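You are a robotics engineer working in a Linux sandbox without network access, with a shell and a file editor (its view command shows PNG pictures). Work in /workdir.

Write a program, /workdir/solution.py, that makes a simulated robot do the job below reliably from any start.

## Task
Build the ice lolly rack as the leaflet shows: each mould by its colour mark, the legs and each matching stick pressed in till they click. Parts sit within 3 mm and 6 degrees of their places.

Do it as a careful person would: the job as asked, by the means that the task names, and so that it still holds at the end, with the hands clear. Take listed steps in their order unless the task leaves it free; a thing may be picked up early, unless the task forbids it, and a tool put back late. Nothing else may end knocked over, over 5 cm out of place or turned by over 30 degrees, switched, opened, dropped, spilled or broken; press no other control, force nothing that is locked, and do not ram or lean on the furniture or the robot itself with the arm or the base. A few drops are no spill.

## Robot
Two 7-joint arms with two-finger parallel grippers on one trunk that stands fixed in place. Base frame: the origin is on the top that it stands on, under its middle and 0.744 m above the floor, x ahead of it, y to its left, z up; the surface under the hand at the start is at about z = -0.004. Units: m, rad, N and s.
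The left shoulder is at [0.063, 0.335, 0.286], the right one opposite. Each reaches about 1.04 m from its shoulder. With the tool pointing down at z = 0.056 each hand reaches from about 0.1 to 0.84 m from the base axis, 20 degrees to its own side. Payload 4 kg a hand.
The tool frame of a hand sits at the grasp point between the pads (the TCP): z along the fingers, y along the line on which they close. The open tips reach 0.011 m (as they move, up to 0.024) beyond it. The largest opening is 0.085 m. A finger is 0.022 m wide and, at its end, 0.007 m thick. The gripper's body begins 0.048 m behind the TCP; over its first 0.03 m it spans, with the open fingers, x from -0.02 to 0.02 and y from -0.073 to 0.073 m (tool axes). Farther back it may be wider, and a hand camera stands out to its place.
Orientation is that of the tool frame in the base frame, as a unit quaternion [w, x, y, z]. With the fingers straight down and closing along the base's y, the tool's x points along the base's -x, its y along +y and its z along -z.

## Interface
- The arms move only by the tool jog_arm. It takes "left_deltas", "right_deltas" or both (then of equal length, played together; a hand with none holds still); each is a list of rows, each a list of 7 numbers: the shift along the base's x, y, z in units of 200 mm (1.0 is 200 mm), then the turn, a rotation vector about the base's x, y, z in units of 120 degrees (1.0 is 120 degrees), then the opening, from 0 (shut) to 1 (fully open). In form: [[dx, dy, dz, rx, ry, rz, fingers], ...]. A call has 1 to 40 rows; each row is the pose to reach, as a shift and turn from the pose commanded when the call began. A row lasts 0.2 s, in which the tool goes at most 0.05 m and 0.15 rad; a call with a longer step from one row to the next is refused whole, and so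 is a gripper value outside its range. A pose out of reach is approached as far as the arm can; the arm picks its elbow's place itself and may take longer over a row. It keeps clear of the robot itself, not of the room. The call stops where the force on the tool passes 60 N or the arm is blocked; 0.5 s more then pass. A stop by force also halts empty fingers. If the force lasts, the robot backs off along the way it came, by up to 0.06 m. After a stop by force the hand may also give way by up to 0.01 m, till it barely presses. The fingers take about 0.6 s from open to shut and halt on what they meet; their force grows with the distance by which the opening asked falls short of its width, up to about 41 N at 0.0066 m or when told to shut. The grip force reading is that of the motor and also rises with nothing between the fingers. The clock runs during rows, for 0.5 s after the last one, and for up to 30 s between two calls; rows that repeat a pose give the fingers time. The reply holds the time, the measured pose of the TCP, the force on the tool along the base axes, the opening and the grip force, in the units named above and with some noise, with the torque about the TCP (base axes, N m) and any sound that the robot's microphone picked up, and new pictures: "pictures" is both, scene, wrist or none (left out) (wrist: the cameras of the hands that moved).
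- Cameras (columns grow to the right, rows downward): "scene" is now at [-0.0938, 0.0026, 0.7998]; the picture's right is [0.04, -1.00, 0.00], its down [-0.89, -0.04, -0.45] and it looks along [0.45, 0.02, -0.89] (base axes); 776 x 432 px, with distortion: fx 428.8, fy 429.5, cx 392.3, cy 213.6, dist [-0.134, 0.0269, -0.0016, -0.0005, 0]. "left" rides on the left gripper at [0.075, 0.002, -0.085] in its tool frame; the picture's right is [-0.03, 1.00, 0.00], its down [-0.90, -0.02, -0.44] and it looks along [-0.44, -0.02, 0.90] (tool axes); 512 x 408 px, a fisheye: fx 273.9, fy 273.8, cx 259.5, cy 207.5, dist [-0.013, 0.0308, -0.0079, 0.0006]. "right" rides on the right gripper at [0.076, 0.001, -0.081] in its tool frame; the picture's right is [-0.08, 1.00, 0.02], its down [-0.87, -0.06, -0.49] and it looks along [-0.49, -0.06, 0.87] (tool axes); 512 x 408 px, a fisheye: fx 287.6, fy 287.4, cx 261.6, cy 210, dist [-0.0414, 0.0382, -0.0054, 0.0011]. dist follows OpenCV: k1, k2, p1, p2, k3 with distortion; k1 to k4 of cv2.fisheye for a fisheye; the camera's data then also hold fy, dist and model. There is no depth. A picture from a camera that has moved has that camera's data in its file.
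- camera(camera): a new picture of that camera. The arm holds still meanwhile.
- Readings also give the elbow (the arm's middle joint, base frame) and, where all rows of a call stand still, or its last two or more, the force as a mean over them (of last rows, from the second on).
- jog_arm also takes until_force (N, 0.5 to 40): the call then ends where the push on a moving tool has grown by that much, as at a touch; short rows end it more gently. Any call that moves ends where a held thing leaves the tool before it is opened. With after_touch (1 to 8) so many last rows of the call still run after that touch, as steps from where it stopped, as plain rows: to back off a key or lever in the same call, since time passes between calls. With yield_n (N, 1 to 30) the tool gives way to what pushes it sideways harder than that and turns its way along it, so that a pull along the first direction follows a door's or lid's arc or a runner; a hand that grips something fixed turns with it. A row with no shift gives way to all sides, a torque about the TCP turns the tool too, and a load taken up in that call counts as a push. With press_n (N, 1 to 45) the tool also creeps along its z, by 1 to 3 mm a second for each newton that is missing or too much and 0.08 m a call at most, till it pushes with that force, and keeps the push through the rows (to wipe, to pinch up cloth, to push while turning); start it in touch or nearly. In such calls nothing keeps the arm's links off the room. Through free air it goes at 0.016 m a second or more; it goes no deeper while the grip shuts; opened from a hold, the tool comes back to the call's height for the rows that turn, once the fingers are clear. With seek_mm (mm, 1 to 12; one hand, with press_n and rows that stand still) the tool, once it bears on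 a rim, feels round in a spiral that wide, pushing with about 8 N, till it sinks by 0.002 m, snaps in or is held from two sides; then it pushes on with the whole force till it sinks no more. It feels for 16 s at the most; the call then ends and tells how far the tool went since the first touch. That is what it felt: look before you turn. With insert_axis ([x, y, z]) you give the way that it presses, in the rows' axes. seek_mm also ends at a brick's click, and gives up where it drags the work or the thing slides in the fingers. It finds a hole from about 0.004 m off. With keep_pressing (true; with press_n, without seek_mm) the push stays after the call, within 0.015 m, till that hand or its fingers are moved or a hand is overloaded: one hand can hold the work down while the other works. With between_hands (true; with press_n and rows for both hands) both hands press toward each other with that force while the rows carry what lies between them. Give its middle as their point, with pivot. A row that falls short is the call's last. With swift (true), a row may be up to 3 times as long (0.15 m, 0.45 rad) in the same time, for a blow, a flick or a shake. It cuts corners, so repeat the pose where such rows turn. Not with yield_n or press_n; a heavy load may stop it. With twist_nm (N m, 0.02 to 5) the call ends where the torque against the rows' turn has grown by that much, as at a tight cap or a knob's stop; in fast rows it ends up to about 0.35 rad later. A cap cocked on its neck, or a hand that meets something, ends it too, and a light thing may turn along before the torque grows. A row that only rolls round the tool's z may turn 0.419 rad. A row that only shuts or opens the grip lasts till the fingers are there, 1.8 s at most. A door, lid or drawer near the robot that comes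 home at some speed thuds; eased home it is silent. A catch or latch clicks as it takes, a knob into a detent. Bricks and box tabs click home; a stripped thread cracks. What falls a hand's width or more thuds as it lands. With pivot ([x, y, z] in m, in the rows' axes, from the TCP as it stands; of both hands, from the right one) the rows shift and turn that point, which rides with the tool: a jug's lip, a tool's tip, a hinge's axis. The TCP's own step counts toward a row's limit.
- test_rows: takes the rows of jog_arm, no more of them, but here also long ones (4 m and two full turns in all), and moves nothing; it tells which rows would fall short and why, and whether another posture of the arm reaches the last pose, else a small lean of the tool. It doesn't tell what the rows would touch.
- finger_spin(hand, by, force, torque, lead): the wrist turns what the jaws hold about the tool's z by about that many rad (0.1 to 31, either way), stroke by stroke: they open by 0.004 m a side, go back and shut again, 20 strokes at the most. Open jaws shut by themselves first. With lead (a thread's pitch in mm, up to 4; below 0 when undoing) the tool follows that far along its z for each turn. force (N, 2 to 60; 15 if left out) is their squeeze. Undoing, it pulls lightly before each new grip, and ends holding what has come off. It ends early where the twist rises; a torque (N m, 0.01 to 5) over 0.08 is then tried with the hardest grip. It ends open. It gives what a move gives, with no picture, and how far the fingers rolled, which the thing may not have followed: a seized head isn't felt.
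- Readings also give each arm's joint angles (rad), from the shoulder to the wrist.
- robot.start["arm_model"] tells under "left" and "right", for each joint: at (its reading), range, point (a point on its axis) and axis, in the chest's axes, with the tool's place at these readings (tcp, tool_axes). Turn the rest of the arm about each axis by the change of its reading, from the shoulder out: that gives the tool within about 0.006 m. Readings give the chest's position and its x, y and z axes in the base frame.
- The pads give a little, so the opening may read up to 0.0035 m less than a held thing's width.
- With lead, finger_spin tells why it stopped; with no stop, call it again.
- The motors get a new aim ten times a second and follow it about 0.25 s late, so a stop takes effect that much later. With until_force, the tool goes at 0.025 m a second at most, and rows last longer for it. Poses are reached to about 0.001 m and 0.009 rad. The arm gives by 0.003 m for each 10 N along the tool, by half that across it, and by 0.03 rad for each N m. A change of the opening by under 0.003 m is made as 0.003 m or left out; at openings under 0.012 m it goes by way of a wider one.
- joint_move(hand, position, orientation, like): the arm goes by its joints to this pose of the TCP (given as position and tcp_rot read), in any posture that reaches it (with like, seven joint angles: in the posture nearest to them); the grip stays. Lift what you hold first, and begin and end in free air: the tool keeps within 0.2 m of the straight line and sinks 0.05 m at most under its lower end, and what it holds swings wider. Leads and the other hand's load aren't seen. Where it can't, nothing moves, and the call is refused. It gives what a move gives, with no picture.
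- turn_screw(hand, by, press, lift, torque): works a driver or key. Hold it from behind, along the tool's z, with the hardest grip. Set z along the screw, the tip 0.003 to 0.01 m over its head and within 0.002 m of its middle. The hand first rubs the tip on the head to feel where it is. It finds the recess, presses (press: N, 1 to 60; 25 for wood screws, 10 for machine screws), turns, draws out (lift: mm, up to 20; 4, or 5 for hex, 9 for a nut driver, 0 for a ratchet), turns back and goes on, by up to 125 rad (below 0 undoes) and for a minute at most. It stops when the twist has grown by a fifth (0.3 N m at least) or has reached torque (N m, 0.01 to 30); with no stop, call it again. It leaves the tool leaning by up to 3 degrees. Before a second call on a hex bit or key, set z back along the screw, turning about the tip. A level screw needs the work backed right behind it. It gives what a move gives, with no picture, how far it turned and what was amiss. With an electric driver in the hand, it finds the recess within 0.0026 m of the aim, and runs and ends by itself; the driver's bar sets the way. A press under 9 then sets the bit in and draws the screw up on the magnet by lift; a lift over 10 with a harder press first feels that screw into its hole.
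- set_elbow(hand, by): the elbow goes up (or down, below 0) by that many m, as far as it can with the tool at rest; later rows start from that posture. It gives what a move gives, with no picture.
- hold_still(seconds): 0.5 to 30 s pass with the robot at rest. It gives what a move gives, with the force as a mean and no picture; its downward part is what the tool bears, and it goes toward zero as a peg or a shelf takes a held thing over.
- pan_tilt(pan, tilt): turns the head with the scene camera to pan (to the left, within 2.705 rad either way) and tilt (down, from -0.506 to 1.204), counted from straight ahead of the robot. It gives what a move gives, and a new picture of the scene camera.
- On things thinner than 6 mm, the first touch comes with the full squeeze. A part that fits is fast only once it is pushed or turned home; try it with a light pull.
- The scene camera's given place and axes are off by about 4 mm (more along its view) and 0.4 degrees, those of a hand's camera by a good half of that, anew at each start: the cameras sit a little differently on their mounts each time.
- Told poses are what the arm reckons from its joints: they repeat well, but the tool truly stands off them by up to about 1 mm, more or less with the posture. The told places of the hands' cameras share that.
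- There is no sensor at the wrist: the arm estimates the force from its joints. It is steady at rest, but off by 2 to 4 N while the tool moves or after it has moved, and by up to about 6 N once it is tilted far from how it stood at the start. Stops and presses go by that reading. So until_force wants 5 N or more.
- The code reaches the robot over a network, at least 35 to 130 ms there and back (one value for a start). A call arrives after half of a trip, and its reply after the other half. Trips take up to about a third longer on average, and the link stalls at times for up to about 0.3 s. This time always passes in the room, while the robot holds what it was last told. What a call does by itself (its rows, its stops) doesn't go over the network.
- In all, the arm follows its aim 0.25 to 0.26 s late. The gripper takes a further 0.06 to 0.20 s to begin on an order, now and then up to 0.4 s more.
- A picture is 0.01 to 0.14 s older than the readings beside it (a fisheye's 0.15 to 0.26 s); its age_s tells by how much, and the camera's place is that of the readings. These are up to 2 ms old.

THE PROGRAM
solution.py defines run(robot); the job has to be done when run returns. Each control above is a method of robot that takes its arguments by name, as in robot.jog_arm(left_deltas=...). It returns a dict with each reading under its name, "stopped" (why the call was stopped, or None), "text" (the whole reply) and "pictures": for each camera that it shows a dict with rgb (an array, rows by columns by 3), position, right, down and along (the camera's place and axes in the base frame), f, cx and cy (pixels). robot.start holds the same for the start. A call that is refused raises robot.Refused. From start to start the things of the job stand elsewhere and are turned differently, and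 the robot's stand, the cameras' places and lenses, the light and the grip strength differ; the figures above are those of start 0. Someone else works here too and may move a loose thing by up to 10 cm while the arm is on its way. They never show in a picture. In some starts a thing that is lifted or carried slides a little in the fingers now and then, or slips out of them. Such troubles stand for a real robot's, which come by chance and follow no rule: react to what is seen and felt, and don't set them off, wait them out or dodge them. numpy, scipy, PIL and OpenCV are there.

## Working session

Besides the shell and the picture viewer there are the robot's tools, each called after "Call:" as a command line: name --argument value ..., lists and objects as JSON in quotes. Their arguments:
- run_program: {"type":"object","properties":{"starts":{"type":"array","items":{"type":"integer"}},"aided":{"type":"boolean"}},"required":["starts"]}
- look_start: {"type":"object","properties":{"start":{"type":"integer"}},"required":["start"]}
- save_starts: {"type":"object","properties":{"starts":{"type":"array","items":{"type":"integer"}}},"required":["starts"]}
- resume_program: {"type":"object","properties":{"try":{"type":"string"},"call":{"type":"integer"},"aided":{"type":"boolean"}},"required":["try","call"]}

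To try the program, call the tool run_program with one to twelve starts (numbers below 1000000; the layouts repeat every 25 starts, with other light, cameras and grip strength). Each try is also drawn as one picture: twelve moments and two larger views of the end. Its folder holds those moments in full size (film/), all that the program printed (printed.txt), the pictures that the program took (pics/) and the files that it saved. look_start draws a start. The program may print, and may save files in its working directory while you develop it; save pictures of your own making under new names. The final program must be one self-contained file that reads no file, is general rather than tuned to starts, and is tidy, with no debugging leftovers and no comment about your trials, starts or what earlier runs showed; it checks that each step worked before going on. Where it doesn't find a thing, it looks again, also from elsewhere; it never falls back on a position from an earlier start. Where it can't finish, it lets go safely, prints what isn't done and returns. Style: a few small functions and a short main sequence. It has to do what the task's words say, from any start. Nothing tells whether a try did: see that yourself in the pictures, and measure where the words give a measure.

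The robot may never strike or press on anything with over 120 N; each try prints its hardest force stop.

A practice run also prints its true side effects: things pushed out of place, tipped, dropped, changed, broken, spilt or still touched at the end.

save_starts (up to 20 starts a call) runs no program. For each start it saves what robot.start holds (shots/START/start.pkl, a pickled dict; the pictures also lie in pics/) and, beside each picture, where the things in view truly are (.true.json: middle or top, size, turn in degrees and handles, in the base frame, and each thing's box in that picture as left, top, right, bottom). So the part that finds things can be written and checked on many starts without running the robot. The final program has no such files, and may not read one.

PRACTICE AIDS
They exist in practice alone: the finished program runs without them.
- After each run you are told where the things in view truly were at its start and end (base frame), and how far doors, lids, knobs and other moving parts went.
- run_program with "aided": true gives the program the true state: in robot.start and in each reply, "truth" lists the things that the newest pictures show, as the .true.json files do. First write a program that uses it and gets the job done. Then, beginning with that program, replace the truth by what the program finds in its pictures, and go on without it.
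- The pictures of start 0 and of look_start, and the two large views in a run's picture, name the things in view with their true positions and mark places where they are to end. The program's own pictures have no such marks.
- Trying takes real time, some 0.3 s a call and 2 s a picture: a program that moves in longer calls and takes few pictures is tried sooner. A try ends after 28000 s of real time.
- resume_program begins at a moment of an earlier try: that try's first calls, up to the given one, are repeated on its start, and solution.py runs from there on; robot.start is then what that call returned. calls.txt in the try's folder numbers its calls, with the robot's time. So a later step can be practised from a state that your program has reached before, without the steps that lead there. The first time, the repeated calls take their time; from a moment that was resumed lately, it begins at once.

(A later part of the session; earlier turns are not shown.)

Call:
run_program --starts '[101,102,103,104,105,106,107,108,110,111,112]' --aided true

```text
start 101: the program ran to its end; ended at 39 s after 9 calls; force stops 0; side effects: none; picture: runs/007_start101/film.png
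truly, at the start (base frame, m): rack plate middle [0.174, -0.115, 0.021], turned -103.0 degrees; red mould middle [0.384, -0.215, 0.05], turned -97.0 degrees; orange mould middle [0.456, -0.103, 0.05], turned -90.0 degrees; yellow mould middle [0.444, -0.347, 0.045], turned -114.0 degrees; green mould middle [0.456, -0.159, 0.05], turned 103.0 degrees; teal mould middle [0.354, -0.345, 0.045], turned -129.0 degrees; blue mould middle [0.383, -0.103, 0.05], turned 89.0 degrees; purple mould middle [0.456, -0.215, 0.05], turned -90.0 degrees; pink mould middle [0.383, -0.159, 0.05], turned 90.0 degrees; rack leg middle [0.256, 0.489, 0.049], turned 88.0 degrees; rack leg middle [0.257, 0.416, 0.049], turned -176.0 degrees; red stick middle [0.432, 0.339, 0.059], turned 92.0 degrees; orange stick middle [0.363, 0.399, 0.059], turned -88.0 degrees; yellow stick middle [0.403, 0.584, 0.016], turned -175.0 degrees; green stick middle [0.366, 0.455, 0.059], turned 106.0 degrees; teal stick middle [0.435, 0.395, 0.059], turned -90.0 degrees
truly, at the end (base frame, m): rack plate middle [0.174, -0.115, 0.021], turned -103.0 degrees; red mould middle [0.384, -0.215, 0.05], turned -97.0 degrees; orange mould middle [0.456, -0.103, 0.05], turned -90.0 degrees; yellow mould middle [0.444, -0.347, 0.045], turned -114.0 degrees; green mould middle [0.456, -0.159, 0.05], turned 103.0 degrees; teal mould middle [0.354, -0.345, 0.045], turned -129.0 degrees; blue mould middle [0.383, -0.103, 0.05], turned 89.0 degrees; purple mould middle [0.456, -0.215, 0.05], turned -90.0 degrees; pink mould middle [0.383, -0.159, 0.05], turned 90.0 degrees; rack leg middle [0.256, 0.489, 0.049], turned 88.0 degrees; rack leg middle [0.257, 0.416, 0.049], turned -176.0 degrees; red stick middle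 [0.432, 0.339, 0.059], turned 92.0 degrees; orange stick middle [0.363, 0.399, 0.059], turned -88.0 degrees; yellow stick middle [0.403, 0.584, 0.016], turned -175.0 degrees; green stick middle [0.366, 0.455, 0.059], turned 106.0 degrees; teal stick middle [0.435, 0.395, 0.059], turned -90.0 degrees

start 102: the program ran to its end; ended at 36 s after 9 calls; force stops 0; side effects: none; picture: runs/007_start102/film.png
truly, at the start (base frame, m): rack plate middle [0.233, -0.516, 0.019], turned -114.0 degrees; red mould middle [0.405, -0.468, 0.043], turned 89.0 degrees; orange mould middle [0.474, -0.408, 0.043], turned 89.0 degrees; yellow mould middle [0.493, -0.589, 0.038], turned 22.0 degrees; green mould middle [0.409, -0.524, 0.043], turned 83.0 degrees; teal mould middle [0.398, -0.357, 0.043], turned 94.0 degrees; blue mould middle [0.567, -0.441, 0.038], turned 73.0 degrees; purple mould middle [0.47, -0.352, 0.043], turned -86.0 degrees; pink mould middle [0.402, -0.413, 0.043], turned -82.0 degrees; rack leg middle [0.298, 0.194, 0.043], turned 91.0 degrees; rack leg middle [0.309, 0.124, 0.043], turned -178.0 degrees; red stick middle [0.475, 0.075, 0.052], turned -108.0 degrees; orange stick middle [0.402, 0.13, 0.052], turned -101.0 degrees; yellow stick middle [0.433, 0.327, 0.009], turned -21.0 degrees; green stick middle [0.403, 0.074, 0.052], turned -85.0 degrees; teal stick middle [0.402, 0.185, 0.052], turned -83.0 degrees
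truly, at the end (base frame, m): rack plate middle [0.233, -0.516, 0.019], turned -114.0 degrees; red mould middle [0.405, -0.468, 0.043], turned 89.0 degrees; orange mould middle [0.474, -0.408, 0.043], turned 89.0 degrees; yellow mould middle [0.493, -0.589, 0.038], turned 22.0 degrees; green mould middle [0.409, -0.524, 0.043], turned 83.0 degrees; teal mould middle [0.398, -0.357, 0.043], turned 94.0 degrees; blue mould middle [0.567, -0.441, 0.038], turned 73.0 degrees; purple mould middle [0.47, -0.352, 0.043], turned -86.0 degrees; pink mould middle [0.402, -0.413, 0.043], turned -82.0 degrees; rack leg middle [0.298, 0.194, 0.043], turned 91.0 degrees; rack leg middle [0.309, 0.124, 0.043], turned -178.0 degrees; red stick middle [0.475, 0.075, 0.052], turned -108.0 degrees; orange stick middle [0.402, 0.13, 0.052], turned -101.0 degrees; yellow stick middle [0.433, 0.327, 0.009], turned -21.0 degrees; green stick middle [0.403, 0.074, 0.052], turned -85.0 degrees; teal stick middle [0.402, 0.185, 0.052], turned -83.0 degrees

start 103: the program ran to its end; ended at 39 s after 9 calls; force stops 0; side effects: none; picture: runs/007_start103/film.png
truly, at the start (base frame, m): rack plate middle [0.188, -0.076, 0.024], turned -74.0 degrees; red mould middle [0.37, -0.145, 0.05], turned -86.0 degrees; orange mould middle [0.376, -0.086, 0.05], turned 94.0 degrees; yellow mould middle [0.448, -0.344, 0.045], turned 23.0 degrees; green mould middle [0.448, -0.153, 0.05], turned 96.0 degrees; teal mould middle [0.354, -0.325, 0.045], turned -95.0 degrees; blue mould middle [0.453, -0.093, 0.05], turned 85.0 degrees; purple mould middle [0.365, -0.205, 0.05], turned -83.0 degrees; pink mould middle [0.442, -0.212, 0.05], turned 75.0 degrees; rack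 leg middle [0.329, 0.462, 0.05], turned 92.0 degrees; rack leg middle [0.311, 0.397, 0.05], turned -94.0 degrees; red stick middle [0.423, 0.399, 0.06], turned -82.0 degrees; orange stick middle [0.452, 0.297, 0.06], turned -66.0 degrees; yellow stick middle [0.481, 0.597, 0.014], turned 136.0 degrees; green stick middle [0.427, 0.458, 0.06], turned -100.0 degrees; teal stick middle [0.5, 0.394, 0.06], turned -76.0 degrees
truly, at the end (base frame, m): rack plate middle [0.188, -0.076, 0.024], turned -74.0 degrees; red mould middle [0.37, -0.145, 0.05], turned -86.0 degrees; orange mould middle [0.376, -0.086, 0.05], turned 94.0 degrees; yellow mould middle [0.448, -0.344, 0.045], turned 23.0 degrees; green mould middle [0.448, -0.153, 0.05], turned 96.0 degrees; teal mould middle [0.354, -0.325, 0.045], turned -95.0 degrees; blue mould middle [0.453, -0.093, 0.05], turned 85.0 degrees; purple mould middle [0.365, -0.205, 0.05], turned -83.0 degrees; pink mould middle [0.442, -0.212, 0.05], turned 75.0 degrees; rack leg middle [0.329, 0.462, 0.05], turned 92.0 degrees; rack leg middle [0.311, 0.397, 0.05], turned -94.0 degrees; red stick middle [0.423, 0.399, 0.06], turned -82.0 degrees; orange stick middle [0.452, 0.297, 0.06], turned -66.0 degrees; yellow stick middle [0.481, 0.597, 0.014], turned 136.0 degrees; green stick middle [0.427, 0.458, 0.06], turned -100.0 degrees; teal stick middle [0.5, 0.394, 0.06], turned -76.0 degrees

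start 104: the program ran to its end; ended at 36 s after 9 calls; force stops 0; side effects: none; picture: runs/007_start104/film.png
truly, at the start (base frame, m): rack plate middle [0.292, -0.517, 0.024], turned 37.0 degrees; red mould middle [0.303, -0.25, 0.049], turned 169.0 degrees; orange mould middle [0.359, -0.333, 0.049], turned -177.0 degrees; yellow mould middle [0.483, -0.51, 0.044], turned -20.0 degrees; green mould middle [0.237, -0.326, 0.049], turned 176.0 degrees; teal mould middle [0.242, -0.247, 0.049], turned 4.0 degrees; blue mould middle [0.491, -0.397, 0.044], turned -169.0 degrees; purple mould middle [0.298, -0.329, 0.049], turned 176.0 degrees; pink mould middle [0.335, -0.445, 0.049], turned -159.0 degrees; rack leg middle [0.269, 0.293, 0.049], turned 83.0 degrees; rack leg middle [0.269, 0.22, 0.049], turned 5.0 degrees; red stick middle [0.454, 0.29, 0.059], turned -110.0 degrees; orange stick middle [0.445, 0.063, 0.012], turned 7.0 degrees; yellow stick middle [0.458, 0.35, 0.059], turned 103.0 degrees; green stick middle [0.375, 0.295, 0.059], turned -74.0 degrees; teal stick middle [0.451, 0.229, 0.059], turned 106.0 degrees
truly, at the end (base frame, m): rack plate middle [0.292, -0.517, 0.024], turned 37.0 degrees; red mould middle [0.303, -0.25, 0.049], turned 169.0 degrees; orange mould middle [0.359, -0.333, 0.049], turned -177.0 degrees; yellow mould middle [0.483, -0.51, 0.044], turned -20.0 degrees; green mould middle [0.237, -0.326, 0.049], turned 176.0 degrees; teal mould middle [0.242, -0.247, 0.049], turned 4.0 degrees; blue mould middle [0.491, -0.397, 0.044], turned -169.0 degrees; purple mould middle [0.298, -0.329, 0.049], turned 176.0 degrees; pink mould middle [0.335, -0.445, 0.049], turned -159.0 degrees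; rack leg middle [0.269, 0.293, 0.049], turned 83.0 degrees; rack leg middle [0.269, 0.22, 0.049], turned 5.0 degrees; red stick middle [0.454, 0.29, 0.059], turned -110.0 degrees; orange stick middle [0.445, 0.063, 0.012], turned 7.0 degrees; yellow stick middle [0.458, 0.35, 0.059], turned 103.0 degrees; green stick middle [0.375, 0.295, 0.059], turned -74.0 degrees; teal stick middle [0.451, 0.229, 0.059], turned 106.0 degrees

start 105: the program ran to its end; ended at 35 s after 9 calls; force stops 0; side effects: none; picture: runs/007_start105/film.png
truly, at the start (base frame, m): rack plate middle [0.192, -0.499, 0.023], turned -90.0 degrees; red mould middle [0.375, -0.578, 0.05], turned -108.0 degrees; orange mould middle [0.459, -0.586, 0.05], turned -95.0 degrees; yellow mould middle [0.381, -0.514, 0.05], turned -95.0 degrees; green mould middle [0.393, -0.386, 0.05], turned -86.0 degrees; teal mould middle [0.471, -0.458, 0.05], turned 85.0 degrees; blue mould middle [0.465, -0.522, 0.05], turned -106.0 degrees; purple mould middle [0.387, -0.45, 0.05], turned 85.0 degrees; pink mould middle [0.481, -0.211, 0.045], turned -42.0 degrees; rack leg middle [0.305, 0.17, 0.05], turned -159.0 degrees; rack leg middle [0.295, 0.106, 0.05], turned 87.0 degrees; red stick middle [0.419, 0.174, 0.061], turned 78.0 degrees; orange stick middle [0.467, -0.043, 0.01], turned -161.0 degrees; yellow stick middle [0.506, 0.234, 0.061], turned 87.0 degrees; green stick middle [0.415, 0.11, 0.061], turned 68.0 degrees; teal stick middle [0.499, 0.105, 0.061], turned 103.0 degrees
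truly, at the end (base frame, m): rack plate middle [0.192, -0.499, 0.023], turned -90.0 degrees; red mould middle [0.375, -0.578, 0.05], turned -108.0 degrees; orange mould middle [0.459, -0.586, 0.05], turned -95.0 degrees; yellow mould middle [0.381, -0.514, 0.05], turned -95.0 degrees; green mould middle [0.393, -0.386, 0.05], turned -86.0 degrees; teal mould middle [0.471, -0.458, 0.05], turned 85.0 degrees; blue mould middle [0.465, -0.522, 0.05], turned -106.0 degrees; purple mould middle [0.387, -0.45, 0.05], turned 85.0 degrees; pink mould middle [0.481, -0.211, 0.045], turned -42.0 degrees; rack leg middle [0.305, 0.17, 0.05], turned -159.0 degrees; rack leg middle [0.295, 0.106, 0.05], turned 87.0 degrees; red stick middle [0.419, 0.174, 0.061], turned 78.0 degrees; orange stick middle [0.467, -0.043, 0.01], turned -161.0 degrees; yellow stick middle [0.506, 0.234, 0.061], turned 87.0 degrees; green stick middle [0.415, 0.11, 0.061], turned 68.0 degrees; teal stick middle [0.499, 0.105, 0.061], turned 103.0 degrees

start 106: the program ran to its end; ended at 38 s after 9 calls; force stops 0; side effects: none; picture: runs/007_start106/film.png
truly, at the start (base frame, m): rack plate middle [0.203, -0.152, 0.022], turned 5.0 degrees; red mould middle [0.472, -0.206, 0.051], turned 95.0 degrees; orange mould middle [0.395, -0.276, 0.051], turned 95.0 degrees; yellow mould middle [0.39, -0.213, 0.051], turned 89.0 degrees; green mould middle [0.385, -0.15, 0.051], turned 95.0 degrees; teal mould middle [0.4, -0.34, 0.051], turned -97.0 degrees; blue mould middle [0.477, -0.27, 0.051], turned -77.0 degrees; purple mould middle [0.482, -0.333, 0.051], turned -85.0 degrees; pink mould middle [0.476, -0.059, 0.046], turned 59.0 degrees; rack leg middle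 [0.235, 0.443, 0.051], turned 88.0 degrees; rack leg middle [0.24, 0.367, 0.051], turned -8.0 degrees; red stick middle [0.351, 0.366, 0.062], turned -92.0 degrees; orange stick middle [0.408, 0.201, 0.009], turned -119.0 degrees; yellow stick middle [0.43, 0.732, 0.013], turned 86.0 degrees; green stick middle [0.329, 0.54, 0.063], turned 48.0 degrees; teal stick middle [0.434, 0.364, 0.062], turned -107.0 degrees
truly, at the end (base frame, m): rack plate middle [0.203, -0.152, 0.022], turned 5.0 degrees; red mould middle [0.472, -0.206, 0.051], turned 95.0 degrees; orange mould middle [0.395, -0.276, 0.051], turned 95.0 degrees; yellow mould middle [0.39, -0.213, 0.051], turned 89.0 degrees; green mould middle [0.385, -0.15, 0.051], turned 95.0 degrees; teal mould middle [0.4, -0.34, 0.051], turned -97.0 degrees; blue mould middle [0.477, -0.27, 0.051], turned -77.0 degrees; purple mould middle [0.482, -0.333, 0.051], turned -85.0 degrees; pink mould middle [0.476, -0.059, 0.046], turned 59.0 degrees; rack leg middle [0.235, 0.443, 0.051], turned 88.0 degrees; rack leg middle [0.24, 0.367, 0.051], turned -8.0 degrees; red stick middle [0.351, 0.366, 0.062], turned -92.0 degrees; orange stick middle [0.408, 0.201, 0.009], turned -119.0 degrees; yellow stick middle [0.43, 0.732, 0.013], turned 86.0 degrees; green stick middle [0.329, 0.54, 0.063], turned 48.0 degrees; teal stick middle [0.434, 0.364, 0.062], turned -107.0 degrees

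start 107: the program ran to its end; ended at 38 s after 9 calls; force stops 0; side effects: none; picture: runs/007_start107/film.png
truly, at the start (base frame, m): rack plate middle [0.231, -0.16, 0.025], turned 45.0 degrees; red mould middle [0.603, -0.174, 0.045], turned 108.0 degrees; orange mould middle [0.496, -0.093, 0.05], turned -85.0 degrees; yellow mould middle [0.575, -0.228, 0.045], turned -82.0 degrees; green mould middle [0.428, -0.154, 0.05], turned 95.0 degrees; teal mould middle [0.395, -0.344, 0.045], turned -76.0 degrees; blue mould middle [0.424, -0.099, 0.05], turned -87.0 degrees; purple mould middle [0.504, -0.204, 0.05], turned -85.0 degrees; pink mould middle [0.433, -0.209, 0.05], turned -85.0 degrees; rack leg middle [0.27, 0.455, 0.049], turned 137.0 degrees; rack leg middle [0.271, 0.399, 0.049], turned 108.0 degrees; red stick middle [0.378, 0.399, 0.059], turned -99.0 degrees; orange stick middle [0.484, 0.27, 0.016], turned -41.0 degrees; yellow stick middle [0.514, 0.545, 0.016], turned -98.0 degrees; green stick middle [0.373, 0.453, 0.059], turned 95.0 degrees; teal stick middle [0.369, 0.508, 0.059], turned 76.0 degrees
truly, at the end (base frame, m): rack plate middle [0.231, -0.16, 0.025], turned 45.0 degrees; red mould middle [0.603, -0.174, 0.045], turned 108.0 degrees; orange mould middle [0.496, -0.093, 0.05], turned -85.0 degrees; yellow mould middle [0.575, -0.228, 0.045], turned -82.0 degrees; green mould middle [0.428, -0.154, 0.05], turned 95.0 degrees; teal mould middle [0.395, -0.344, 0.045], turned -76.0 degrees; blue mould middle [0.424, -0.099, 0.05], turned -87.0 degrees; purple mould middle [0.504, -0.204, 0.05], turned -85.0 degrees; pink mould middle [0.433, -0.209, 0.05], turned -85.0 degrees; rack leg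 middle [0.27, 0.455, 0.049], turned 137.0 degrees; rack leg middle [0.271, 0.399, 0.049], turned 108.0 degrees; red stick middle [0.378, 0.399, 0.059], turned -99.0 degrees; orange stick middle [0.484, 0.27, 0.016], turned -41.0 degrees; yellow stick middle [0.514, 0.545, 0.016], turned -98.0 degrees; green stick middle [0.373, 0.453, 0.059], turned 95.0 degrees; teal stick middle [0.369, 0.508, 0.059], turned 76.0 degrees

start 108: the program ran to its end; ended at 39 s after 9 calls; force stops 0; side effects: none; picture: runs/007_start108/film.png
truly, at the start (base frame, m): rack plate middle [0.185, -0.135, 0.027], turned 6.0 degrees; red mould middle [0.48, -0.158, 0.054], turned -91.0 degrees; orange mould middle [0.398, -0.159, 0.054], turned -97.0 degrees; yellow mould middle [0.482, -0.283, 0.054], turned 91.0 degrees; green mould middle [0.397, -0.097, 0.054], turned -89.0 degrees; teal mould middle [0.401, -0.285, 0.054], turned 91.0 degrees; blue mould middle [0.547, -0.177, 0.049], turned -87.0 degrees; purple mould middle [0.399, -0.222, 0.054], turned 86.0 degrees; pink mould middle [0.483, 0.021, 0.049], turned 123.0 degrees; rack leg middle [0.261, 0.468, 0.054], turned -2.0 degrees; rack leg middle [0.263, 0.364, 0.054], turned -130.0 degrees; red stick middle [0.372, 0.449, 0.065], turned 111.0 degrees; orange stick middle [0.426, 0.284, 0.065], turned 111.0 degrees; yellow stick middle [0.415, 0.596, 0.016], turned 158.0 degrees; green stick middle [0.375, 0.386, 0.065], turned -70.0 degrees; teal stick middle [0.512, 0.402, 0.016], turned -3.0 degrees
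truly, at the end (base frame, m): rack plate middle [0.185, -0.135, 0.027], turned 6.0 degrees; red mould middle [0.48, -0.158, 0.054], turned -91.0 degrees; orange mould middle [0.398, -0.159, 0.054], turned -97.0 degrees; yellow mould middle [0.482, -0.283, 0.054], turned 91.0 degrees; green mould middle [0.397, -0.097, 0.054], turned -89.0 degrees; teal mould middle [0.401, -0.285, 0.054], turned 91.0 degrees; blue mould middle [0.547, -0.177, 0.049], turned -87.0 degrees; purple mould middle [0.399, -0.222, 0.054], turned 86.0 degrees; pink mould middle [0.483, 0.021, 0.049], turned 123.0 degrees; rack leg middle [0.261, 0.468, 0.054], turned -2.0 degrees; rack leg middle [0.263, 0.364, 0.054], turned -130.0 degrees; red stick middle [0.372, 0.449, 0.065], turned 111.0 degrees; orange stick middle [0.426, 0.284, 0.065], turned 111.0 degrees; yellow stick middle [0.415, 0.596, 0.016], turned 158.0 degrees; green stick middle [0.375, 0.386, 0.065], turned -70.0 degrees; teal stick middle [0.512, 0.402, 0.016], turned -3.0 degrees

start 110: the program ran to its end; ended at 36 s after 9 calls; force stops 0; side effects: none; picture: runs/007_start110/film.png
truly, at the start (base frame, m): rack plate middle [0.198, -0.52, 0.019], turned 3.0 degrees; red mould middle [0.489, -0.399, 0.047], turned 105.0 degrees; orange mould middle [0.496, -0.516, 0.047], turned -82.0 degrees; yellow mould middle [0.47, -0.641, 0.042], turned -79.0 degrees; green mould middle [0.413, -0.403, 0.047], turned -76.0 degrees; teal mould middle [0.422, -0.579, 0.047], turned 90.0 degrees; blue mould middle [0.492, -0.458, 0.047], turned -89.0 degrees; purple mould middle [0.416, -0.462, 0.047], turned 101.0 degrees; pink mould middle [0.419, -0.521, 0.047], turned 93.0 degrees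; rack leg middle [0.275, 0.164, 0.046], turned 12.0 degrees; rack leg middle [0.301, 0.073, 0.046], turned 169.0 degrees; red stick middle [0.478, 0.027, 0.057], turned 93.0 degrees; orange stick middle [0.399, 0.082, 0.057], turned -105.0 degrees; yellow stick middle [0.469, 0.203, 0.057], turned -105.0 degrees; green stick middle [0.472, 0.145, 0.057], turned -106.0 degrees; teal stick middle [0.475, 0.086, 0.057], turned -73.0 degrees
truly, at the end (base frame, m): rack plate middle [0.198, -0.52, 0.019], turned 3.0 degrees; red mould middle [0.489, -0.399, 0.047], turned 105.0 degrees; orange mould middle [0.496, -0.516, 0.047], turned -82.0 degrees; yellow mould middle [0.47, -0.641, 0.042], turned -79.0 degrees; green mould middle [0.413, -0.403, 0.047], turned -76.0 degrees; teal mould middle [0.422, -0.579, 0.047], turned 90.0 degrees; blue mould middle [0.492, -0.458, 0.047], turned -89.0 degrees; purple mould middle [0.416, -0.462, 0.047], turned 101.0 degrees; pink mould middle [0.419, -0.521, 0.047], turned 93.0 degrees; rack leg middle [0.275, 0.164, 0.046], turned 12.0 degrees; rack leg middle [0.301, 0.073, 0.046], turned 169.0 degrees; red stick middle [0.478, 0.027, 0.057], turned 93.0 degrees; orange stick middle [0.399, 0.082, 0.057], turned -105.0 degrees; yellow stick middle [0.469, 0.203, 0.057], turned -105.0 degrees; green stick middle [0.472, 0.145, 0.057], turned -106.0 degrees; teal stick middle [0.475, 0.086, 0.057], turned -73.0 degrees

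start 111: the program ran to its end; ended at 38 s after 9 calls; force stops 0; side effects: none; picture: runs/007_start111/film.png
truly, at the start (base frame, m): rack plate middle [0.185, -0.173, 0.023], turned -93.0 degrees; red mould middle [0.368, -0.077, 0.047], turned -95.0 degrees; orange mould middle [0.357, -0.191, 0.047], turned 85.0 degrees; yellow mould middle [0.442, -0.084, 0.047], turned -95.0 degrees; green mould middle [0.363, -0.134, 0.047], turned 85.0 degrees; teal mould middle [0.357, -0.344, 0.042], turned -117.0 degrees; blue mould middle [0.432, -0.198, 0.047], turned -105.0 degrees; purple mould middle [0.427, -0.255, 0.047], turned -89.0 degrees; pink mould middle [0.437, -0.141, 0.047], turned -95.0 degrees; rack leg middle [0.3, 0.479, 0.046], turned 79.0 degrees; rack leg middle [0.289, 0.417, 0.046], turned -35.0 degrees; red stick middle [0.402, 0.449, 0.057], turned 79.0 degrees; orange stick middle [0.434, 0.287, 0.057], turned 92.0 degrees; yellow stick middle [0.474, 0.677, 0.012], turned 174.0 degrees; green stick middle [0.391, 0.392, 0.057], turned -110.0 degrees; teal stick middle [0.465, 0.378, 0.057], turned -111.0 degrees
truly, at the end (base frame, m): rack plate middle [0.185, -0.173, 0.023], turned -93.0 degrees; red mould middle [0.368, -0.077, 0.047], turned -95.0 degrees; orange mould middle [0.357, -0.191, 0.047], turned 85.0 degrees; yellow mould middle [0.442, -0.084, 0.047], turned -95.0 degrees; green mould middle [0.363, -0.134, 0.047], turned 85.0 degrees; teal mould middle [0.357, -0.344, 0.042], turned -117.0 degrees; blue mould middle [0.432, -0.198, 0.047], turned -105.0 degrees; purple mould middle [0.427, -0.255, 0.047], turned -89.0 degrees; pink mould middle [0.437, -0.141, 0.047], turned -95.0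 degrees; rack leg middle [0.3, 0.479, 0.046], turned 79.0 degrees; rack leg middle [0.289, 0.417, 0.046], turned -35.0 degrees; red stick middle [0.402, 0.449, 0.057], turned 79.0 degrees; orange stick middle [0.434, 0.287, 0.057], turned 92.0 degrees; yellow stick middle [0.474, 0.677, 0.012], turned 174.0 degrees; green stick middle [0.391, 0.392, 0.057], turned -110.0 degrees; teal stick middle [0.465, 0.378, 0.057], turned -111.0 degrees

start 112: the program ran to its end; ended at 39 s after 9 calls; force stops 0; side effects: none; picture: runs/007_start112/film.png
truly, at the start (base frame, m): rack plate middle [0.146, -0.166, 0.024], turned 13.0 degrees; red mould middle [0.352, -0.225, 0.05], turned 100.0 degrees; orange mould middle [0.43, -0.211, 0.05], turned -89.0 degrees; yellow mould middle [0.363, -0.285, 0.05], turned -70.0 degrees; green mould middle [0.331, -0.106, 0.05], turned 100.0 degrees; teal mould middle [0.341, -0.166, 0.05], turned -80.0 degrees; blue mould middle [0.441, -0.271, 0.05], turned 100.0 degrees; purple mould middle [0.419, -0.152, 0.05], turned 100.0 degrees; pink mould middle [0.455, 0.012, 0.045], turned 81.0 degrees; rack leg middle [0.231, 0.499, 0.05], turned -176.0 degrees; rack leg middle [0.231, 0.414, 0.05], turned 83.0 degrees; red stick middle [0.344, 0.41, 0.06], turned 94.0 degrees; orange stick middle [0.362, 0.301, 0.061], turned -177.0 degrees; yellow stick middle [0.43, 0.56, 0.06], turned -83.0 degrees; green stick middle [0.352, 0.47, 0.06], turned -97.0 degrees; teal stick middle [0.422, 0.401, 0.06], turned 77.0 degrees
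truly, at the end (base frame, m): rack plate middle [0.146, -0.166, 0.024], turned 13.0 degrees; orange mould middle [0.43, -0.211, 0.05], turned -89.0 degrees; green mould middle [0.331, -0.106, 0.05], turned 100.0 degrees; teal mould middle [0.341, -0.166, 0.05], turned -80.0 degrees; blue mould middle [0.441, -0.271, 0.05], turned 100.0 degrees; purple mould middle [0.419, -0.152, 0.05], turned 100.0 degrees; pink mould middle [0.455, 0.012, 0.045], turned 81.0 degrees; rack leg middle [0.231, 0.499, 0.05], turned -176.0 degrees; rack leg middle [0.231, 0.414, 0.05], turned 83.0 degrees; red stick middle [0.344, 0.41, 0.06], turned 94.0 degrees; orange stick middle [0.362, 0.301, 0.061], turned -177.0 degrees; yellow stick middle [0.43, 0.56, 0.06], turned -83.0 degrees; green stick middle [0.352, 0.47, 0.06], turned -97.0 degrees; teal stick middle [0.422, 0.401, 0.06], turned 77.0 degrees; blue stick middle [0.359, 0.53, 0.06], turned -88.0 degrees; purple stick middle [0.43, 0.46, 0.06], turned -86.0 degrees
```

Call:
run_program --starts '[114,115,116,117,118,119,120,121,122,123,124]' --aided true

```text
start 114: the program ran to its end; ended at 14 s after 9 calls; force stops 0; side effects: none; picture: runs/008_start114/film.png
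truly, at the start (base frame, m): rack plate middle [0.199, -0.077, 0.024], turned 93.0 degrees; red mould middle [0.428, -0.252, 0.052], turned 82.0 degrees; orange mould middle [0.31, -0.127, 0.052], turned -172.0 degrees; yellow mould middle [0.357, -0.18, 0.052], turned -98.0 degrees; green mould middle [0.437, -0.191, 0.052], turned 82.0 degrees; teal mould middle [0.419, -0.313, 0.052], turned -100.0 degrees; blue mould middle [0.349, -0.241, 0.052], turned -98.0 degrees; purple mould middle [0.34, -0.302, 0.052], turned 72.0 degrees; pink mould middle [0.453, -0.03, 0.047], turned -63.0 degrees; rack leg middle [0.332, 0.487, 0.052], turned 157.0 degrees; rack leg middle [0.318, 0.395, 0.052], turned 146.0 degrees; red stick middle [0.436, 0.461, 0.063], turned -94.0 degrees; orange stick middle [0.502, 0.101, 0.015], turned 87.0 degrees; yellow stick middle [0.558, 0.589, 0.018], turned 31.0 degrees; green stick middle [0.43, 0.4, 0.063], turned -89.0 degrees; teal stick middle [0.546, 0.382, 0.021], turned -10.0 degrees
truly, at the end (base frame, m): rack plate middle [0.199, -0.077, 0.024], turned 93.0 degrees; red mould middle [0.428, -0.252, 0.052], turned 82.0 degrees; orange mould middle [0.31, -0.127, 0.052], turned -172.0 degrees; yellow mould middle [0.357, -0.18, 0.052], turned -98.0 degrees; green mould middle [0.437, -0.191, 0.052], turned 82.0 degrees; teal mould middle [0.419, -0.313, 0.052], turned -100.0 degrees; blue mould middle [0.349, -0.241, 0.052], turned -98.0 degrees; purple mould middle [0.34, -0.302, 0.052], turned 72.0 degrees; pink mould middle [0.453, -0.03, 0.047], turned -63.0 degrees; rack leg middle [0.332, 0.487, 0.052], turned 157.0 degrees; rack leg middle [0.318, 0.395, 0.052], turned 146.0 degrees; red stick middle [0.436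, 0.461, 0.063], turned -94.0 degrees; orange stick middle [0.502, 0.101, 0.015], turned 87.0 degrees; yellow stick middle [0.558, 0.589, 0.018], turned 31.0 degrees; green stick middle [0.43, 0.4, 0.063], turned -89.0 degrees; teal stick middle [0.546, 0.382, 0.021], turned -10.0 degrees

start 115: the program ran to its end; ended at 38 s after 9 calls; force stops 0; side effects: none; picture: runs/008_start115/film.png
truly, at the start (base frame, m): rack plate middle [0.227, -0.137, 0.024], turned -155.0 degrees; red mould middle [0.556, -0.221, 0.046], turned 67.0 degrees; orange mould middle [0.421, -0.288, 0.051], turned 94.0 degrees; yellow mould middle [0.552, -0.357, 0.046], turned 168.0 degrees; green mould middle [0.413, -0.176, 0.051], turned -73.0 degrees; teal mould middle [0.494, -0.284, 0.051], turned -87.0 degrees; blue mould middle [0.349, -0.357, 0.051], turned 10.0 degrees; purple mould middle [0.417, -0.232, 0.051], turned 98.0 degrees; pink mould middle [0.487, -0.104, 0.046], turned 157.0 degrees; rack leg middle [0.254, 0.366, 0.05], turned 179.0 degrees; rack leg middle [0.271, 0.304, 0.05], turned 94.0 degrees; red stick middle [0.444, 0.381, 0.06], turned 94.0 degrees; orange stick middle [0.455, 0.176, 0.017], turned -141.0 degrees; yellow stick middle [0.495, 0.443, 0.017], turned -1.0 degrees; green stick middle [0.375, 0.32, 0.06], turned -105.0 degrees; teal stick middle [0.448, 0.325, 0.06], turned -74.0 degrees
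truly, at the end (base frame, m): rack plate middle [0.227, -0.137, 0.024], turned -155.0 degrees; red mould middle [0.556, -0.221, 0.046], turned 67.0 degrees; orange mould middle [0.421, -0.288, 0.051], turned 94.0 degrees; yellow mould middle [0.552, -0.357, 0.046], turned 168.0 degrees; green mould middle [0.413, -0.176, 0.051], turned -73.0 degrees; teal mould middle [0.494, -0.284, 0.051], turned -87.0 degrees; blue mould middle [0.349, -0.357, 0.051], turned 10.0 degrees; purple mould middle [0.417, -0.232, 0.051], turned 98.0 degrees; pink mould middle [0.487, -0.104, 0.046], turned 157.0 degrees; rack leg middle [0.254, 0.366, 0.05], turned 179.0 degrees; rack leg middle [0.271, 0.304, 0.05], turned 94.0 degrees; red stick middle [0.444, 0.381, 0.06], turned 94.0 degrees; orange stick middle [0.455, 0.176, 0.017], turned -141.0 degrees; yellow stick middle [0.495, 0.443, 0.017], turned -1.0 degrees; green stick middle [0.375, 0.32, 0.06], turned -105.0 degrees; teal stick middle [0.448, 0.325, 0.06], turned -74.0 degrees

start 116: the program ran to its end; ended at 39 s after 9 calls; force stops 0; side effects: none; picture: runs/008_start116/film.png
truly, at the start (base frame, m): rack plate middle [0.157, -0.078, 0.015], turned -87.0 degrees; red mould middle [0.435, -0.135, 0.045], turned -85.0 degrees; orange mould middle [0.365, -0.078, 0.045], turned -92.0 degrees; yellow mould middle [0.393, -0.332, 0.04], turned -21.0 degrees; green mould middle [0.437, -0.08, 0.045], turned 83.0 degrees; teal mould middle [0.36, -0.244, 0.045], turned -79.0 degrees; blue mould middle [0.486, -0.208, 0.04], turned -170.0 degrees; purple mould middle [0.363, -0.133, 0.045], turned 81.0 degrees; pink mould middle [0.361, -0.189, 0.045], turned 88.0 degrees; rack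 leg middle [0.32, 0.488, 0.044], turned -43.0 degrees; rack leg middle [0.29, 0.389, 0.044], turned 131.0 degrees; red stick middle [0.415, 0.466, 0.054], turned -102.0 degrees; orange stick middle [0.483, 0.289, 0.011], turned -141.0 degrees; yellow stick middle [0.49, 0.589, 0.012], turned 168.0 degrees; green stick middle [0.411, 0.41, 0.054], turned 71.0 degrees; teal stick middle [0.483, 0.405, 0.054], turned -92.0 degrees
truly, at the end (base frame, m): rack plate middle [0.157, -0.078, 0.015], turned -87.0 degrees; red mould middle [0.435, -0.135, 0.045], turned -85.0 degrees; orange mould middle [0.365, -0.078, 0.045], turned -92.0 degrees; yellow mould middle [0.393, -0.332, 0.04], turned -21.0 degrees; green mould middle [0.437, -0.08, 0.045], turned 83.0 degrees; teal mould middle [0.36, -0.244, 0.045], turned -79.0 degrees; blue mould middle [0.486, -0.208, 0.04], turned -170.0 degrees; purple mould middle [0.363, -0.133, 0.045], turned 81.0 degrees; pink mould middle [0.361, -0.189, 0.045], turned 88.0 degrees; rack leg middle [0.32, 0.488, 0.044], turned -43.0 degrees; rack leg middle [0.29, 0.389, 0.044], turned 131.0 degrees; red stick middle [0.415, 0.466, 0.054], turned -102.0 degrees; orange stick middle [0.483, 0.289, 0.011], turned -141.0 degrees; yellow stick middle [0.49, 0.589, 0.012], turned 168.0 degrees; green stick middle [0.411, 0.41, 0.054], turned 71.0 degrees; teal stick middle [0.483, 0.405, 0.054], turned -92.0 degrees

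start 117: the program ran to its end; ended at 11 s after 9 calls; force stops 0; side effects: none; picture: runs/008_start117/film.png
truly, at the start (base frame, m): rack plate middle [0.181, -0.089, 0.024], turned 94.0 degrees; red mould middle [0.469, -0.225, 0.055], turned 87.0 degrees; orange mould middle [0.387, -0.282, 0.055], turned 74.0 degrees; yellow mould middle [0.521, -0.401, 0.05], turned -162.0 degrees; green mould middle [0.466, -0.286, 0.055], turned -93.0 degrees; teal mould middle [0.383, -0.409, 0.05], turned -74.0 degrees; blue mould middle [0.393, -0.16, 0.055], turned -93.0 degrees; purple mould middle [0.39, -0.221, 0.055], turned 87.0 degrees; pink mould middle [0.472, -0.164, 0.055], turned 85.0 degrees; rack leg middle [0.307, 0.406, 0.054], turned 85.0 degrees; rack leg middle [0.295, 0.339, 0.054], turned 84.0 degrees; red stick middle [0.409, 0.337, 0.065], turned 100.0 degrees; orange stick middle [0.49, 0.179, 0.03], turned 61.0 degrees; yellow stick middle [0.494, 0.388, 0.065], turned 78.0 degrees; green stick middle [0.488, 0.328, 0.065], turned -99.0 degrees; teal stick middle [0.416, 0.397, 0.065], turned 84.0 degrees
truly, at the end (base frame, m): rack plate middle [0.181, -0.089, 0.024], turned 94.0 degrees; red mould middle [0.469, -0.225, 0.055], turned 87.0 degrees; orange mould middle [0.387, -0.282, 0.055], turned 74.0 degrees; yellow mould middle [0.521, -0.401, 0.05], turned -162.0 degrees; green mould middle [0.466, -0.286, 0.055], turned -93.0 degrees; teal mould middle [0.383, -0.409, 0.05], turned -74.0 degrees; blue mould middle [0.393, -0.16, 0.055], turned -93.0 degrees; purple mould middle [0.39, -0.221, 0.055], turned 87.0 degrees; pink mould middle [0.472, -0.164, 0.055], turned 85.0 degrees; rack leg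 middle [0.307, 0.406, 0.054], turned 85.0 degrees; rack leg middle [0.295, 0.339, 0.054], turned 84.0 degrees; red stick middle [0.409, 0.337, 0.065], turned 100.0 degrees; orange stick middle [0.49, 0.179, 0.03], turned 61.0 degrees; yellow stick middle [0.494, 0.388, 0.065], turned 78.0 degrees; green stick middle [0.488, 0.328, 0.065], turned -99.0 degrees; teal stick middle [0.416, 0.397, 0.065], turned 84.0 degrees

start 118: the program ran to its end; ended at 37 s after 9 calls; force stops 0; side effects: none; picture: runs/008_start118/film.png
truly, at the start (base frame, m): rack plate middle [0.207, -0.169, 0.021], turned 177.0 degrees; red mould middle [0.385, -0.146, 0.048], turned -74.0 degrees; orange mould middle [0.432, -0.31, 0.048], turned 106.0 degrees; yellow mould middle [0.497, -0.405, 0.044], turned 2.0 degrees; green mould middle [0.416, -0.255, 0.048], turned 106.0 degrees; teal mould middle [0.471, -0.18, 0.048], turned 95.0 degrees; blue mould middle [0.487, -0.235, 0.048], turned 106.0 degrees; purple mould middle [0.4, -0.201, 0.048], turned 106.0 degrees; pink mould middle [0.456, -0.126, 0.048], turned 94.0 degrees; rack leg middle [0.222, 0.385, 0.048], turned 23.0 degrees; rack leg middle [0.228, 0.294, 0.048], turned -34.0 degrees; red stick middle [0.34, 0.321, 0.058], turned 115.0 degrees; orange stick middle [0.421, 0.203, 0.014], turned -137.0 degrees; yellow stick middle [0.471, 0.506, 0.014], turned 48.0 degrees; green stick middle [0.333, 0.378, 0.058], turned -79.0 degrees; teal stick middle [0.413, 0.33, 0.058], turned 104.0 degrees
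truly, at the end (base frame, m): rack plate middle [0.207, -0.169, 0.021], turned 177.0 degrees; red mould middle [0.385, -0.146, 0.048], turned -74.0 degrees; orange mould middle [0.432, -0.31, 0.048], turned 106.0 degrees; yellow mould middle [0.497, -0.405, 0.044], turned 2.0 degrees; green mould middle [0.416, -0.255, 0.048], turned 106.0 degrees; teal mould middle [0.471, -0.18, 0.048], turned 95.0 degrees; blue mould middle [0.487, -0.235, 0.048], turned 106.0 degrees; purple mould middle [0.4, -0.201, 0.048], turned 106.0 degrees; pink mould middle [0.456, -0.126, 0.048], turned 94.0 degrees; rack leg middle [0.222, 0.385, 0.048], turned 23.0 degrees; rack leg middle [0.228, 0.294, 0.048], turned -34.0 degrees; red stick middle [0.34, 0.321, 0.058], turned 115.0 degrees; orange stick middle [0.421, 0.203, 0.014], turned -137.0 degrees; yellow stick middle [0.471, 0.506, 0.014], turned 48.0 degrees; green stick middle [0.333, 0.378, 0.058], turned -79.0 degrees; teal stick middle [0.413, 0.33, 0.058], turned 104.0 degrees

start 119: the program ran to its end; ended at 40 s after 9 calls; force stops 0; side effects: none; picture: runs/008_start119/film.png
truly, at the start (base frame, m): rack plate middle [0.201, -0.083, 0.022], turned 58.0 degrees; red mould middle [0.402, -0.086, 0.051], turned 77.0 degrees; orange mould middle [0.397, -0.214, 0.051], turned 88.0 degrees; yellow mould middle [0.481, -0.217, 0.051], turned 78.0 degrees; green mould middle [0.478, -0.281, 0.051], turned 88.0 degrees; teal mould middle [0.395, -0.278, 0.051], turned 88.0 degrees; blue mould middle [0.483, -0.153, 0.051], turned -92.0 degrees; purple mould middle [0.4, -0.15, 0.051], turned 88.0 degrees; pink mould middle [0.503, 0.026, 0.045], turned 8.0 degrees; rack leg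 middle [0.305, 0.504, 0.05], turned 84.0 degrees; rack leg middle [0.303, 0.41, 0.05], turned 13.0 degrees; red stick middle [0.428, 0.472, 0.061], turned 102.0 degrees; orange stick middle [0.509, 0.405, 0.061], turned -92.0 degrees; yellow stick middle [0.578, 0.556, 0.012], turned 4.0 degrees; green stick middle [0.426, 0.408, 0.061], turned -111.0 degrees; teal stick middle [0.501, 0.297, 0.061], turned 93.0 degrees
truly, at the end (base frame, m): rack plate middle [0.201, -0.083, 0.022], turned 58.0 degrees; red mould middle [0.402, -0.086, 0.051], turned 77.0 degrees; orange mould middle [0.397, -0.214, 0.051], turned 88.0 degrees; yellow mould middle [0.481, -0.217, 0.051], turned 78.0 degrees; green mould middle [0.478, -0.281, 0.051], turned 88.0 degrees; teal mould middle [0.395, -0.278, 0.051], turned 88.0 degrees; blue mould middle [0.483, -0.153, 0.051], turned -92.0 degrees; purple mould middle [0.4, -0.15, 0.051], turned 88.0 degrees; pink mould middle [0.503, 0.026, 0.045], turned 8.0 degrees; rack leg middle [0.305, 0.504, 0.05], turned 84.0 degrees; rack leg middle [0.303, 0.41, 0.05], turned 13.0 degrees; red stick middle [0.428, 0.472, 0.061], turned 102.0 degrees; orange stick middle [0.509, 0.405, 0.061], turned -92.0 degrees; yellow stick middle [0.578, 0.556, 0.012], turned 4.0 degrees; green stick middle [0.426, 0.408, 0.061], turned -111.0 degrees; teal stick middle [0.501, 0.297, 0.061], turned 93.0 degrees

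start 120: the program ran to its end; ended at 39 s after 9 calls; force stops 0; side effects: none; picture: runs/008_start120/film.png
truly, at the start (base frame, m): rack plate middle [0.086, -0.549, 0.028], turned 90.0 degrees; red mould middle [0.404, -0.542, 0.047], turned -117.0 degrees; orange mould middle [0.264, -0.54, 0.052], turned -91.0 degrees; yellow mould middle [0.331, -0.723, 0.047], turned 56.0 degrees; green mould middle [0.324, -0.418, 0.047], turned 87.0 degrees; teal mould middle [0.262, -0.655, 0.052], turned 89.0 degrees; blue mould middle [0.337, -0.599, 0.052], turned 94.0 degrees; purple mould middle [0.263, -0.597, 0.052], turned -91.0 degrees; pink mould middle [0.34, -0.484, 0.052], turned 77.0 degrees; rack leg middle [0.19, 0.099, 0.051], turned 86.0 degrees; rack leg middle [0.196, -0.011, 0.051], turned -15.0 degrees; red stick middle [0.299, 0.0, 0.061], turned 97.0 degrees; orange stick middle [0.305, 0.056, 0.061], turned -88.0 degrees; yellow stick middle [0.45, 0.194, 0.017], turned -86.0 degrees; green stick middle [0.367, -0.065, 0.061], turned -96.0 degrees; teal stick middle [0.449, 0.008, 0.013], turned -2.0 degrees
truly, at the end (base frame, m): rack plate middle [0.086, -0.549, 0.028], turned 90.0 degrees; red mould middle [0.404, -0.542, 0.047], turned -117.0 degrees; orange mould middle [0.264, -0.54, 0.052], turned -91.0 degrees; yellow mould middle [0.331, -0.723, 0.047], turned 56.0 degrees; green mould middle [0.324, -0.418, 0.047], turned 87.0 degrees; blue mould middle [0.337, -0.599, 0.052], turned 94.0 degrees; purple mould middle [0.263, -0.597, 0.052], turned -91.0 degrees; pink mould middle [0.34, -0.484, 0.052], turned 77.0 degrees; rack leg middle [0.19, 0.099, 0.051], turned 86.0 degrees; rack leg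 middle [0.196, -0.011, 0.051], turned -15.0 degrees; red stick middle [0.299, 0.0, 0.061], turned 97.0 degrees; orange stick middle [0.305, 0.056, 0.061], turned -88.0 degrees; yellow stick middle [0.45, 0.194, 0.017], turned -86.0 degrees; green stick middle [0.367, -0.065, 0.061], turned -96.0 degrees; teal stick middle [0.449, 0.008, 0.013], turned -2.0 degrees; blue stick middle [0.268, 0.184, 0.017], turned 75.0 degrees

start 121: the program ran to its end; ended at 36 s after 9 calls; force stops 0; side effects: none; picture: runs/008_start121/film.png
truly, at the start (base frame, m): rack plate middle [0.25, -0.487, 0.023], turned 2.0 degrees; red mould middle [0.441, -0.465, 0.048], turned 100.0 degrees; orange mould middle [0.451, -0.524, 0.048], turned 100.0 degrees; yellow mould middle [0.538, -0.57, 0.048], turned 100.0 degrees; green mould middle [0.431, -0.406, 0.048], turned -67.0 degrees; teal mould middle [0.461, -0.583, 0.048], turned 100.0 degrees; blue mould middle [0.528, -0.511, 0.048], turned 112.0 degrees; purple mould middle [0.518, -0.451, 0.048], turned 100.0 degrees; pink mould middle [0.509, -0.274, 0.043], turned 133.0 degrees; rack leg middle [0.261, 0.144, 0.048], turned 152.0 degrees; rack leg middle [0.282, 0.062, 0.048], turned 101.0 degrees; red stick middle [0.386, 0.097, 0.058], turned -97.0 degrees; orange stick middle [0.47, 0.046, 0.058], turned 96.0 degrees; yellow stick middle [0.463, 0.106, 0.058], turned -101.0 degrees; green stick middle [0.38, 0.157, 0.058], turned -75.0 degrees; teal stick middle [0.451, 0.225, 0.058], turned -65.0 degrees
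truly, at the end (base frame, m): rack plate middle [0.25, -0.487, 0.023], turned 2.0 degrees; red mould middle [0.441, -0.465, 0.048], turned 100.0 degrees; orange mould middle [0.451, -0.524, 0.048], turned 100.0 degrees; yellow mould middle [0.538, -0.57, 0.048], turned 100.0 degrees; green mould middle [0.431, -0.406, 0.048], turned -67.0 degrees; teal mould middle [0.461, -0.583, 0.048], turned 100.0 degrees; blue mould middle [0.528, -0.511, 0.048], turned 112.0 degrees; purple mould middle [0.518, -0.451, 0.048], turned 100.0 degrees; pink mould middle [0.509, -0.274, 0.043], turned 133.0 degrees; rack leg middle [0.261, 0.144, 0.048], turned 152.0 degrees; rack leg middle [0.282, 0.062, 0.048], turned 101.0 degrees; red stick middle [0.386, 0.097, 0.058], turned -97.0 degrees; orange stick middle [0.47, 0.046, 0.058], turned 96.0 degrees; yellow stick middle [0.463, 0.106, 0.058], turned -101.0 degrees; green stick middle [0.38, 0.157, 0.058], turned -75.0 degrees; teal stick middle [0.451, 0.225, 0.058], turned -65.0 degrees

start 122: the program ran to its end; ended at 10 s after 9 calls; force stops 0; side effects: none; picture: runs/008_start122/film.png
truly, at the start (base frame, m): rack plate middle [0.139, -0.161, 0.028], turned -10.0 degrees; red mould middle [0.499, -0.158, 0.049], turned -173.0 degrees; orange mould middle [0.345, -0.107, 0.054], turned 100.0 degrees; yellow mould middle [0.504, -0.315, 0.049], turned -2.0 degrees; green mould middle [0.347, -0.17, 0.054], turned 102.0 degrees; teal mould middle [0.349, -0.233, 0.054], turned -97.0 degrees; blue mould middle [0.431, -0.231, 0.054], turned 92.0 degrees; purple mould middle [0.35, -0.296, 0.054], turned 92.0 degrees; pink mould middle [0.436, -0.033, 0.049], turned -82.0 degrees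; rack leg middle [0.204, 0.467, 0.054], turned -166.0 degrees; rack leg middle [0.219, 0.377, 0.054], turned 92.0 degrees; red stick middle [0.419, 0.393, 0.065], turned -102.0 degrees; orange stick middle [0.334, 0.454, 0.065], turned -79.0 degrees; yellow stick middle [0.369, 0.601, 0.016], turned 169.0 degrees; green stick middle [0.336, 0.391, 0.065], turned -88.0 degrees; teal stick middle [0.421, 0.33, 0.065], turned -79.0 degrees
truly, at the end (base frame, m): rack plate middle [0.139, -0.161, 0.028], turned -10.0 degrees; red mould middle [0.499, -0.158, 0.049], turned -173.0 degrees; orange mould middle [0.345, -0.107, 0.054], turned 100.0 degrees; yellow mould middle [0.504, -0.315, 0.049], turned -2.0 degrees; green mould middle [0.347, -0.17, 0.054], turned 102.0 degrees; teal mould middle [0.349, -0.233, 0.054], turned -97.0 degrees; blue mould middle [0.431, -0.231, 0.054], turned 92.0 degrees; purple mould middle [0.35, -0.296, 0.054], turned 92.0 degrees; pink mould middle [0.436, -0.033, 0.049], turned -82.0 degrees; rack leg middle [0.204, 0.467, 0.054], turned -166.0 degrees; rack leg middle [0.219, 0.377, 0.054], turned 92.0 degrees; red stick middle [0.419, 0.393, 0.065], turned -102.0 degrees; orange stick middle [0.334, 0.454, 0.065], turned -79.0 degrees; yellow stick middle [0.369, 0.601, 0.016], turned 169.0 degrees; green stick middle [0.336, 0.391, 0.065], turned -88.0 degrees; teal stick middle [0.421, 0.33, 0.065], turned -79.0 degrees

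start 123: the program ran to its end; ended at 36 s after 9 calls; force stops 0; side effects: none; picture: runs/008_start123/film.png
truly, at the start (base frame, m): rack plate middle [0.235, -0.467, 0.022], turned -100.0 degrees; red mould middle [0.375, -0.419, 0.049], turned 99.0 degrees; orange mould middle [0.453, -0.359, 0.049], turned -91.0 degrees; yellow mould middle [0.519, -0.447, 0.044], turned 109.0 degrees; green mould middle [0.375, -0.359, 0.049], turned -90.0 degrees; teal mould middle [0.375, -0.479, 0.049], turned 90.0 degrees; blue mould middle [0.453, -0.419, 0.049], turned 90.0 degrees; purple mould middle [0.375, -0.299, 0.049], turned -90.0 degrees; pink mould middle [0.464, -0.212, 0.044], turned 120.0 degrees; rack leg middle [0.232, 0.261, 0.048], turned -29.0 degrees; rack leg middle [0.25, 0.184, 0.048], turned 174.0 degrees; red stick middle [0.358, 0.209, 0.059], turned 92.0 degrees; orange stick middle [0.438, 0.153, 0.059], turned 93.0 degrees; yellow stick middle [0.431, 0.332, 0.059], turned 111.0 degrees; green stick middle [0.433, 0.272, 0.059], turned 106.0 degrees; teal stick middle [0.436, 0.212, 0.059], turned 83.0 degrees
truly, at the end (base frame, m): rack plate middle [0.235, -0.467, 0.022], turned -100.0 degrees; red mould middle [0.375, -0.419, 0.049], turned 99.0 degrees; orange mould middle [0.453, -0.359, 0.049], turned -91.0 degrees; yellow mould middle [0.519, -0.447, 0.044], turned 109.0 degrees; green mould middle [0.375, -0.359, 0.049], turned -90.0 degrees; teal mould middle [0.375, -0.479, 0.049], turned 90.0 degrees; blue mould middle [0.453, -0.419, 0.049], turned 90.0 degrees; purple mould middle [0.375, -0.299, 0.049], turned -90.0 degrees; pink mould middle [0.464, -0.212, 0.044], turned 120.0 degrees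; rack leg middle [0.232, 0.261, 0.048], turned -29.0 degrees; rack leg middle [0.25, 0.184, 0.048], turned 174.0 degrees; red stick middle [0.358, 0.209, 0.059], turned 92.0 degrees; orange stick middle [0.438, 0.153, 0.059], turned 93.0 degrees; yellow stick middle [0.431, 0.332, 0.059], turned 111.0 degrees; green stick middle [0.433, 0.272, 0.059], turned 106.0 degrees; teal stick middle [0.436, 0.212, 0.059], turned 83.0 degrees

start 124: the program ran to its end; ended at 36 s after 9 calls; force stops 0; side effects: none; picture: runs/008_start124/film.png
truly, at the start (base frame, m): rack plate middle [0.183, -0.536, 0.026], turned -138.0 degrees; red mould middle [0.541, -0.505, 0.048], turned 101.0 degrees; orange mould middle [0.392, -0.546, 0.053], turned 91.0 degrees; yellow mould middle [0.541, -0.685, 0.048], turned -87.0 degrees; green mould middle [0.39, -0.419, 0.053], turned 85.0 degrees; teal mould middle [0.445, -0.685, 0.048], turned -110.0 degrees; blue mould middle [0.474, -0.545, 0.053], turned 91.0 degrees; purple mould middle [0.391, -0.483, 0.053], turned -86.0 degrees; pink mould middle [0.472, -0.418, 0.053], turned 91.0 degrees; rack leg middle [0.267, 0.145, 0.053], turned 172.0 degrees; rack leg middle [0.266, 0.031, 0.053], turned 82.0 degrees; red stick middle [0.392, 0.058, 0.064], turned 89.0 degrees; orange stick middle [0.484, -0.1, 0.015], turned -144.0 degrees; yellow stick middle [0.478, 0.183, 0.064], turned -97.0 degrees; green stick middle [0.396, 0.185, 0.064], turned -80.0 degrees; teal stick middle [0.475, 0.056, 0.064], turned 79.0 degrees
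truly, at the end (base frame, m): rack plate middle [0.183, -0.536, 0.026], turned -138.0 degrees; red mould middle [0.541, -0.505, 0.048], turned 101.0 degrees; orange mould middle [0.392, -0.546, 0.053], turned 91.0 degrees; yellow mould middle [0.541, -0.685, 0.048], turned -87.0 degrees; green mould middle [0.39, -0.419, 0.053], turned 85.0 degrees; teal mould middle [0.445, -0.685, 0.048], turned -110.0 degrees; blue mould middle [0.474, -0.545, 0.053], turned 91.0 degrees; purple mould middle [0.391, -0.483, 0.053], turned -86.0 degrees; pink mould middle [0.472, -0.418, 0.053], turned 91.0 degrees; rack leg middle [0.267, 0.145, 0.053], turned 172.0 degrees; rack leg middle [0.266, 0.031, 0.053], turned 82.0 degrees; red stick middle [0.392, 0.058, 0.064], turned 89.0 degrees; orange stick middle [0.484, -0.1, 0.015], turned -144.0 degrees; yellow stick middle [0.478, 0.183, 0.064], turned -97.0 degrees; green stick middle [0.396, 0.185, 0.064], turned -80.0 degrees; teal stick middle [0.475, 0.056, 0.064], turned 79.0 degrees
```

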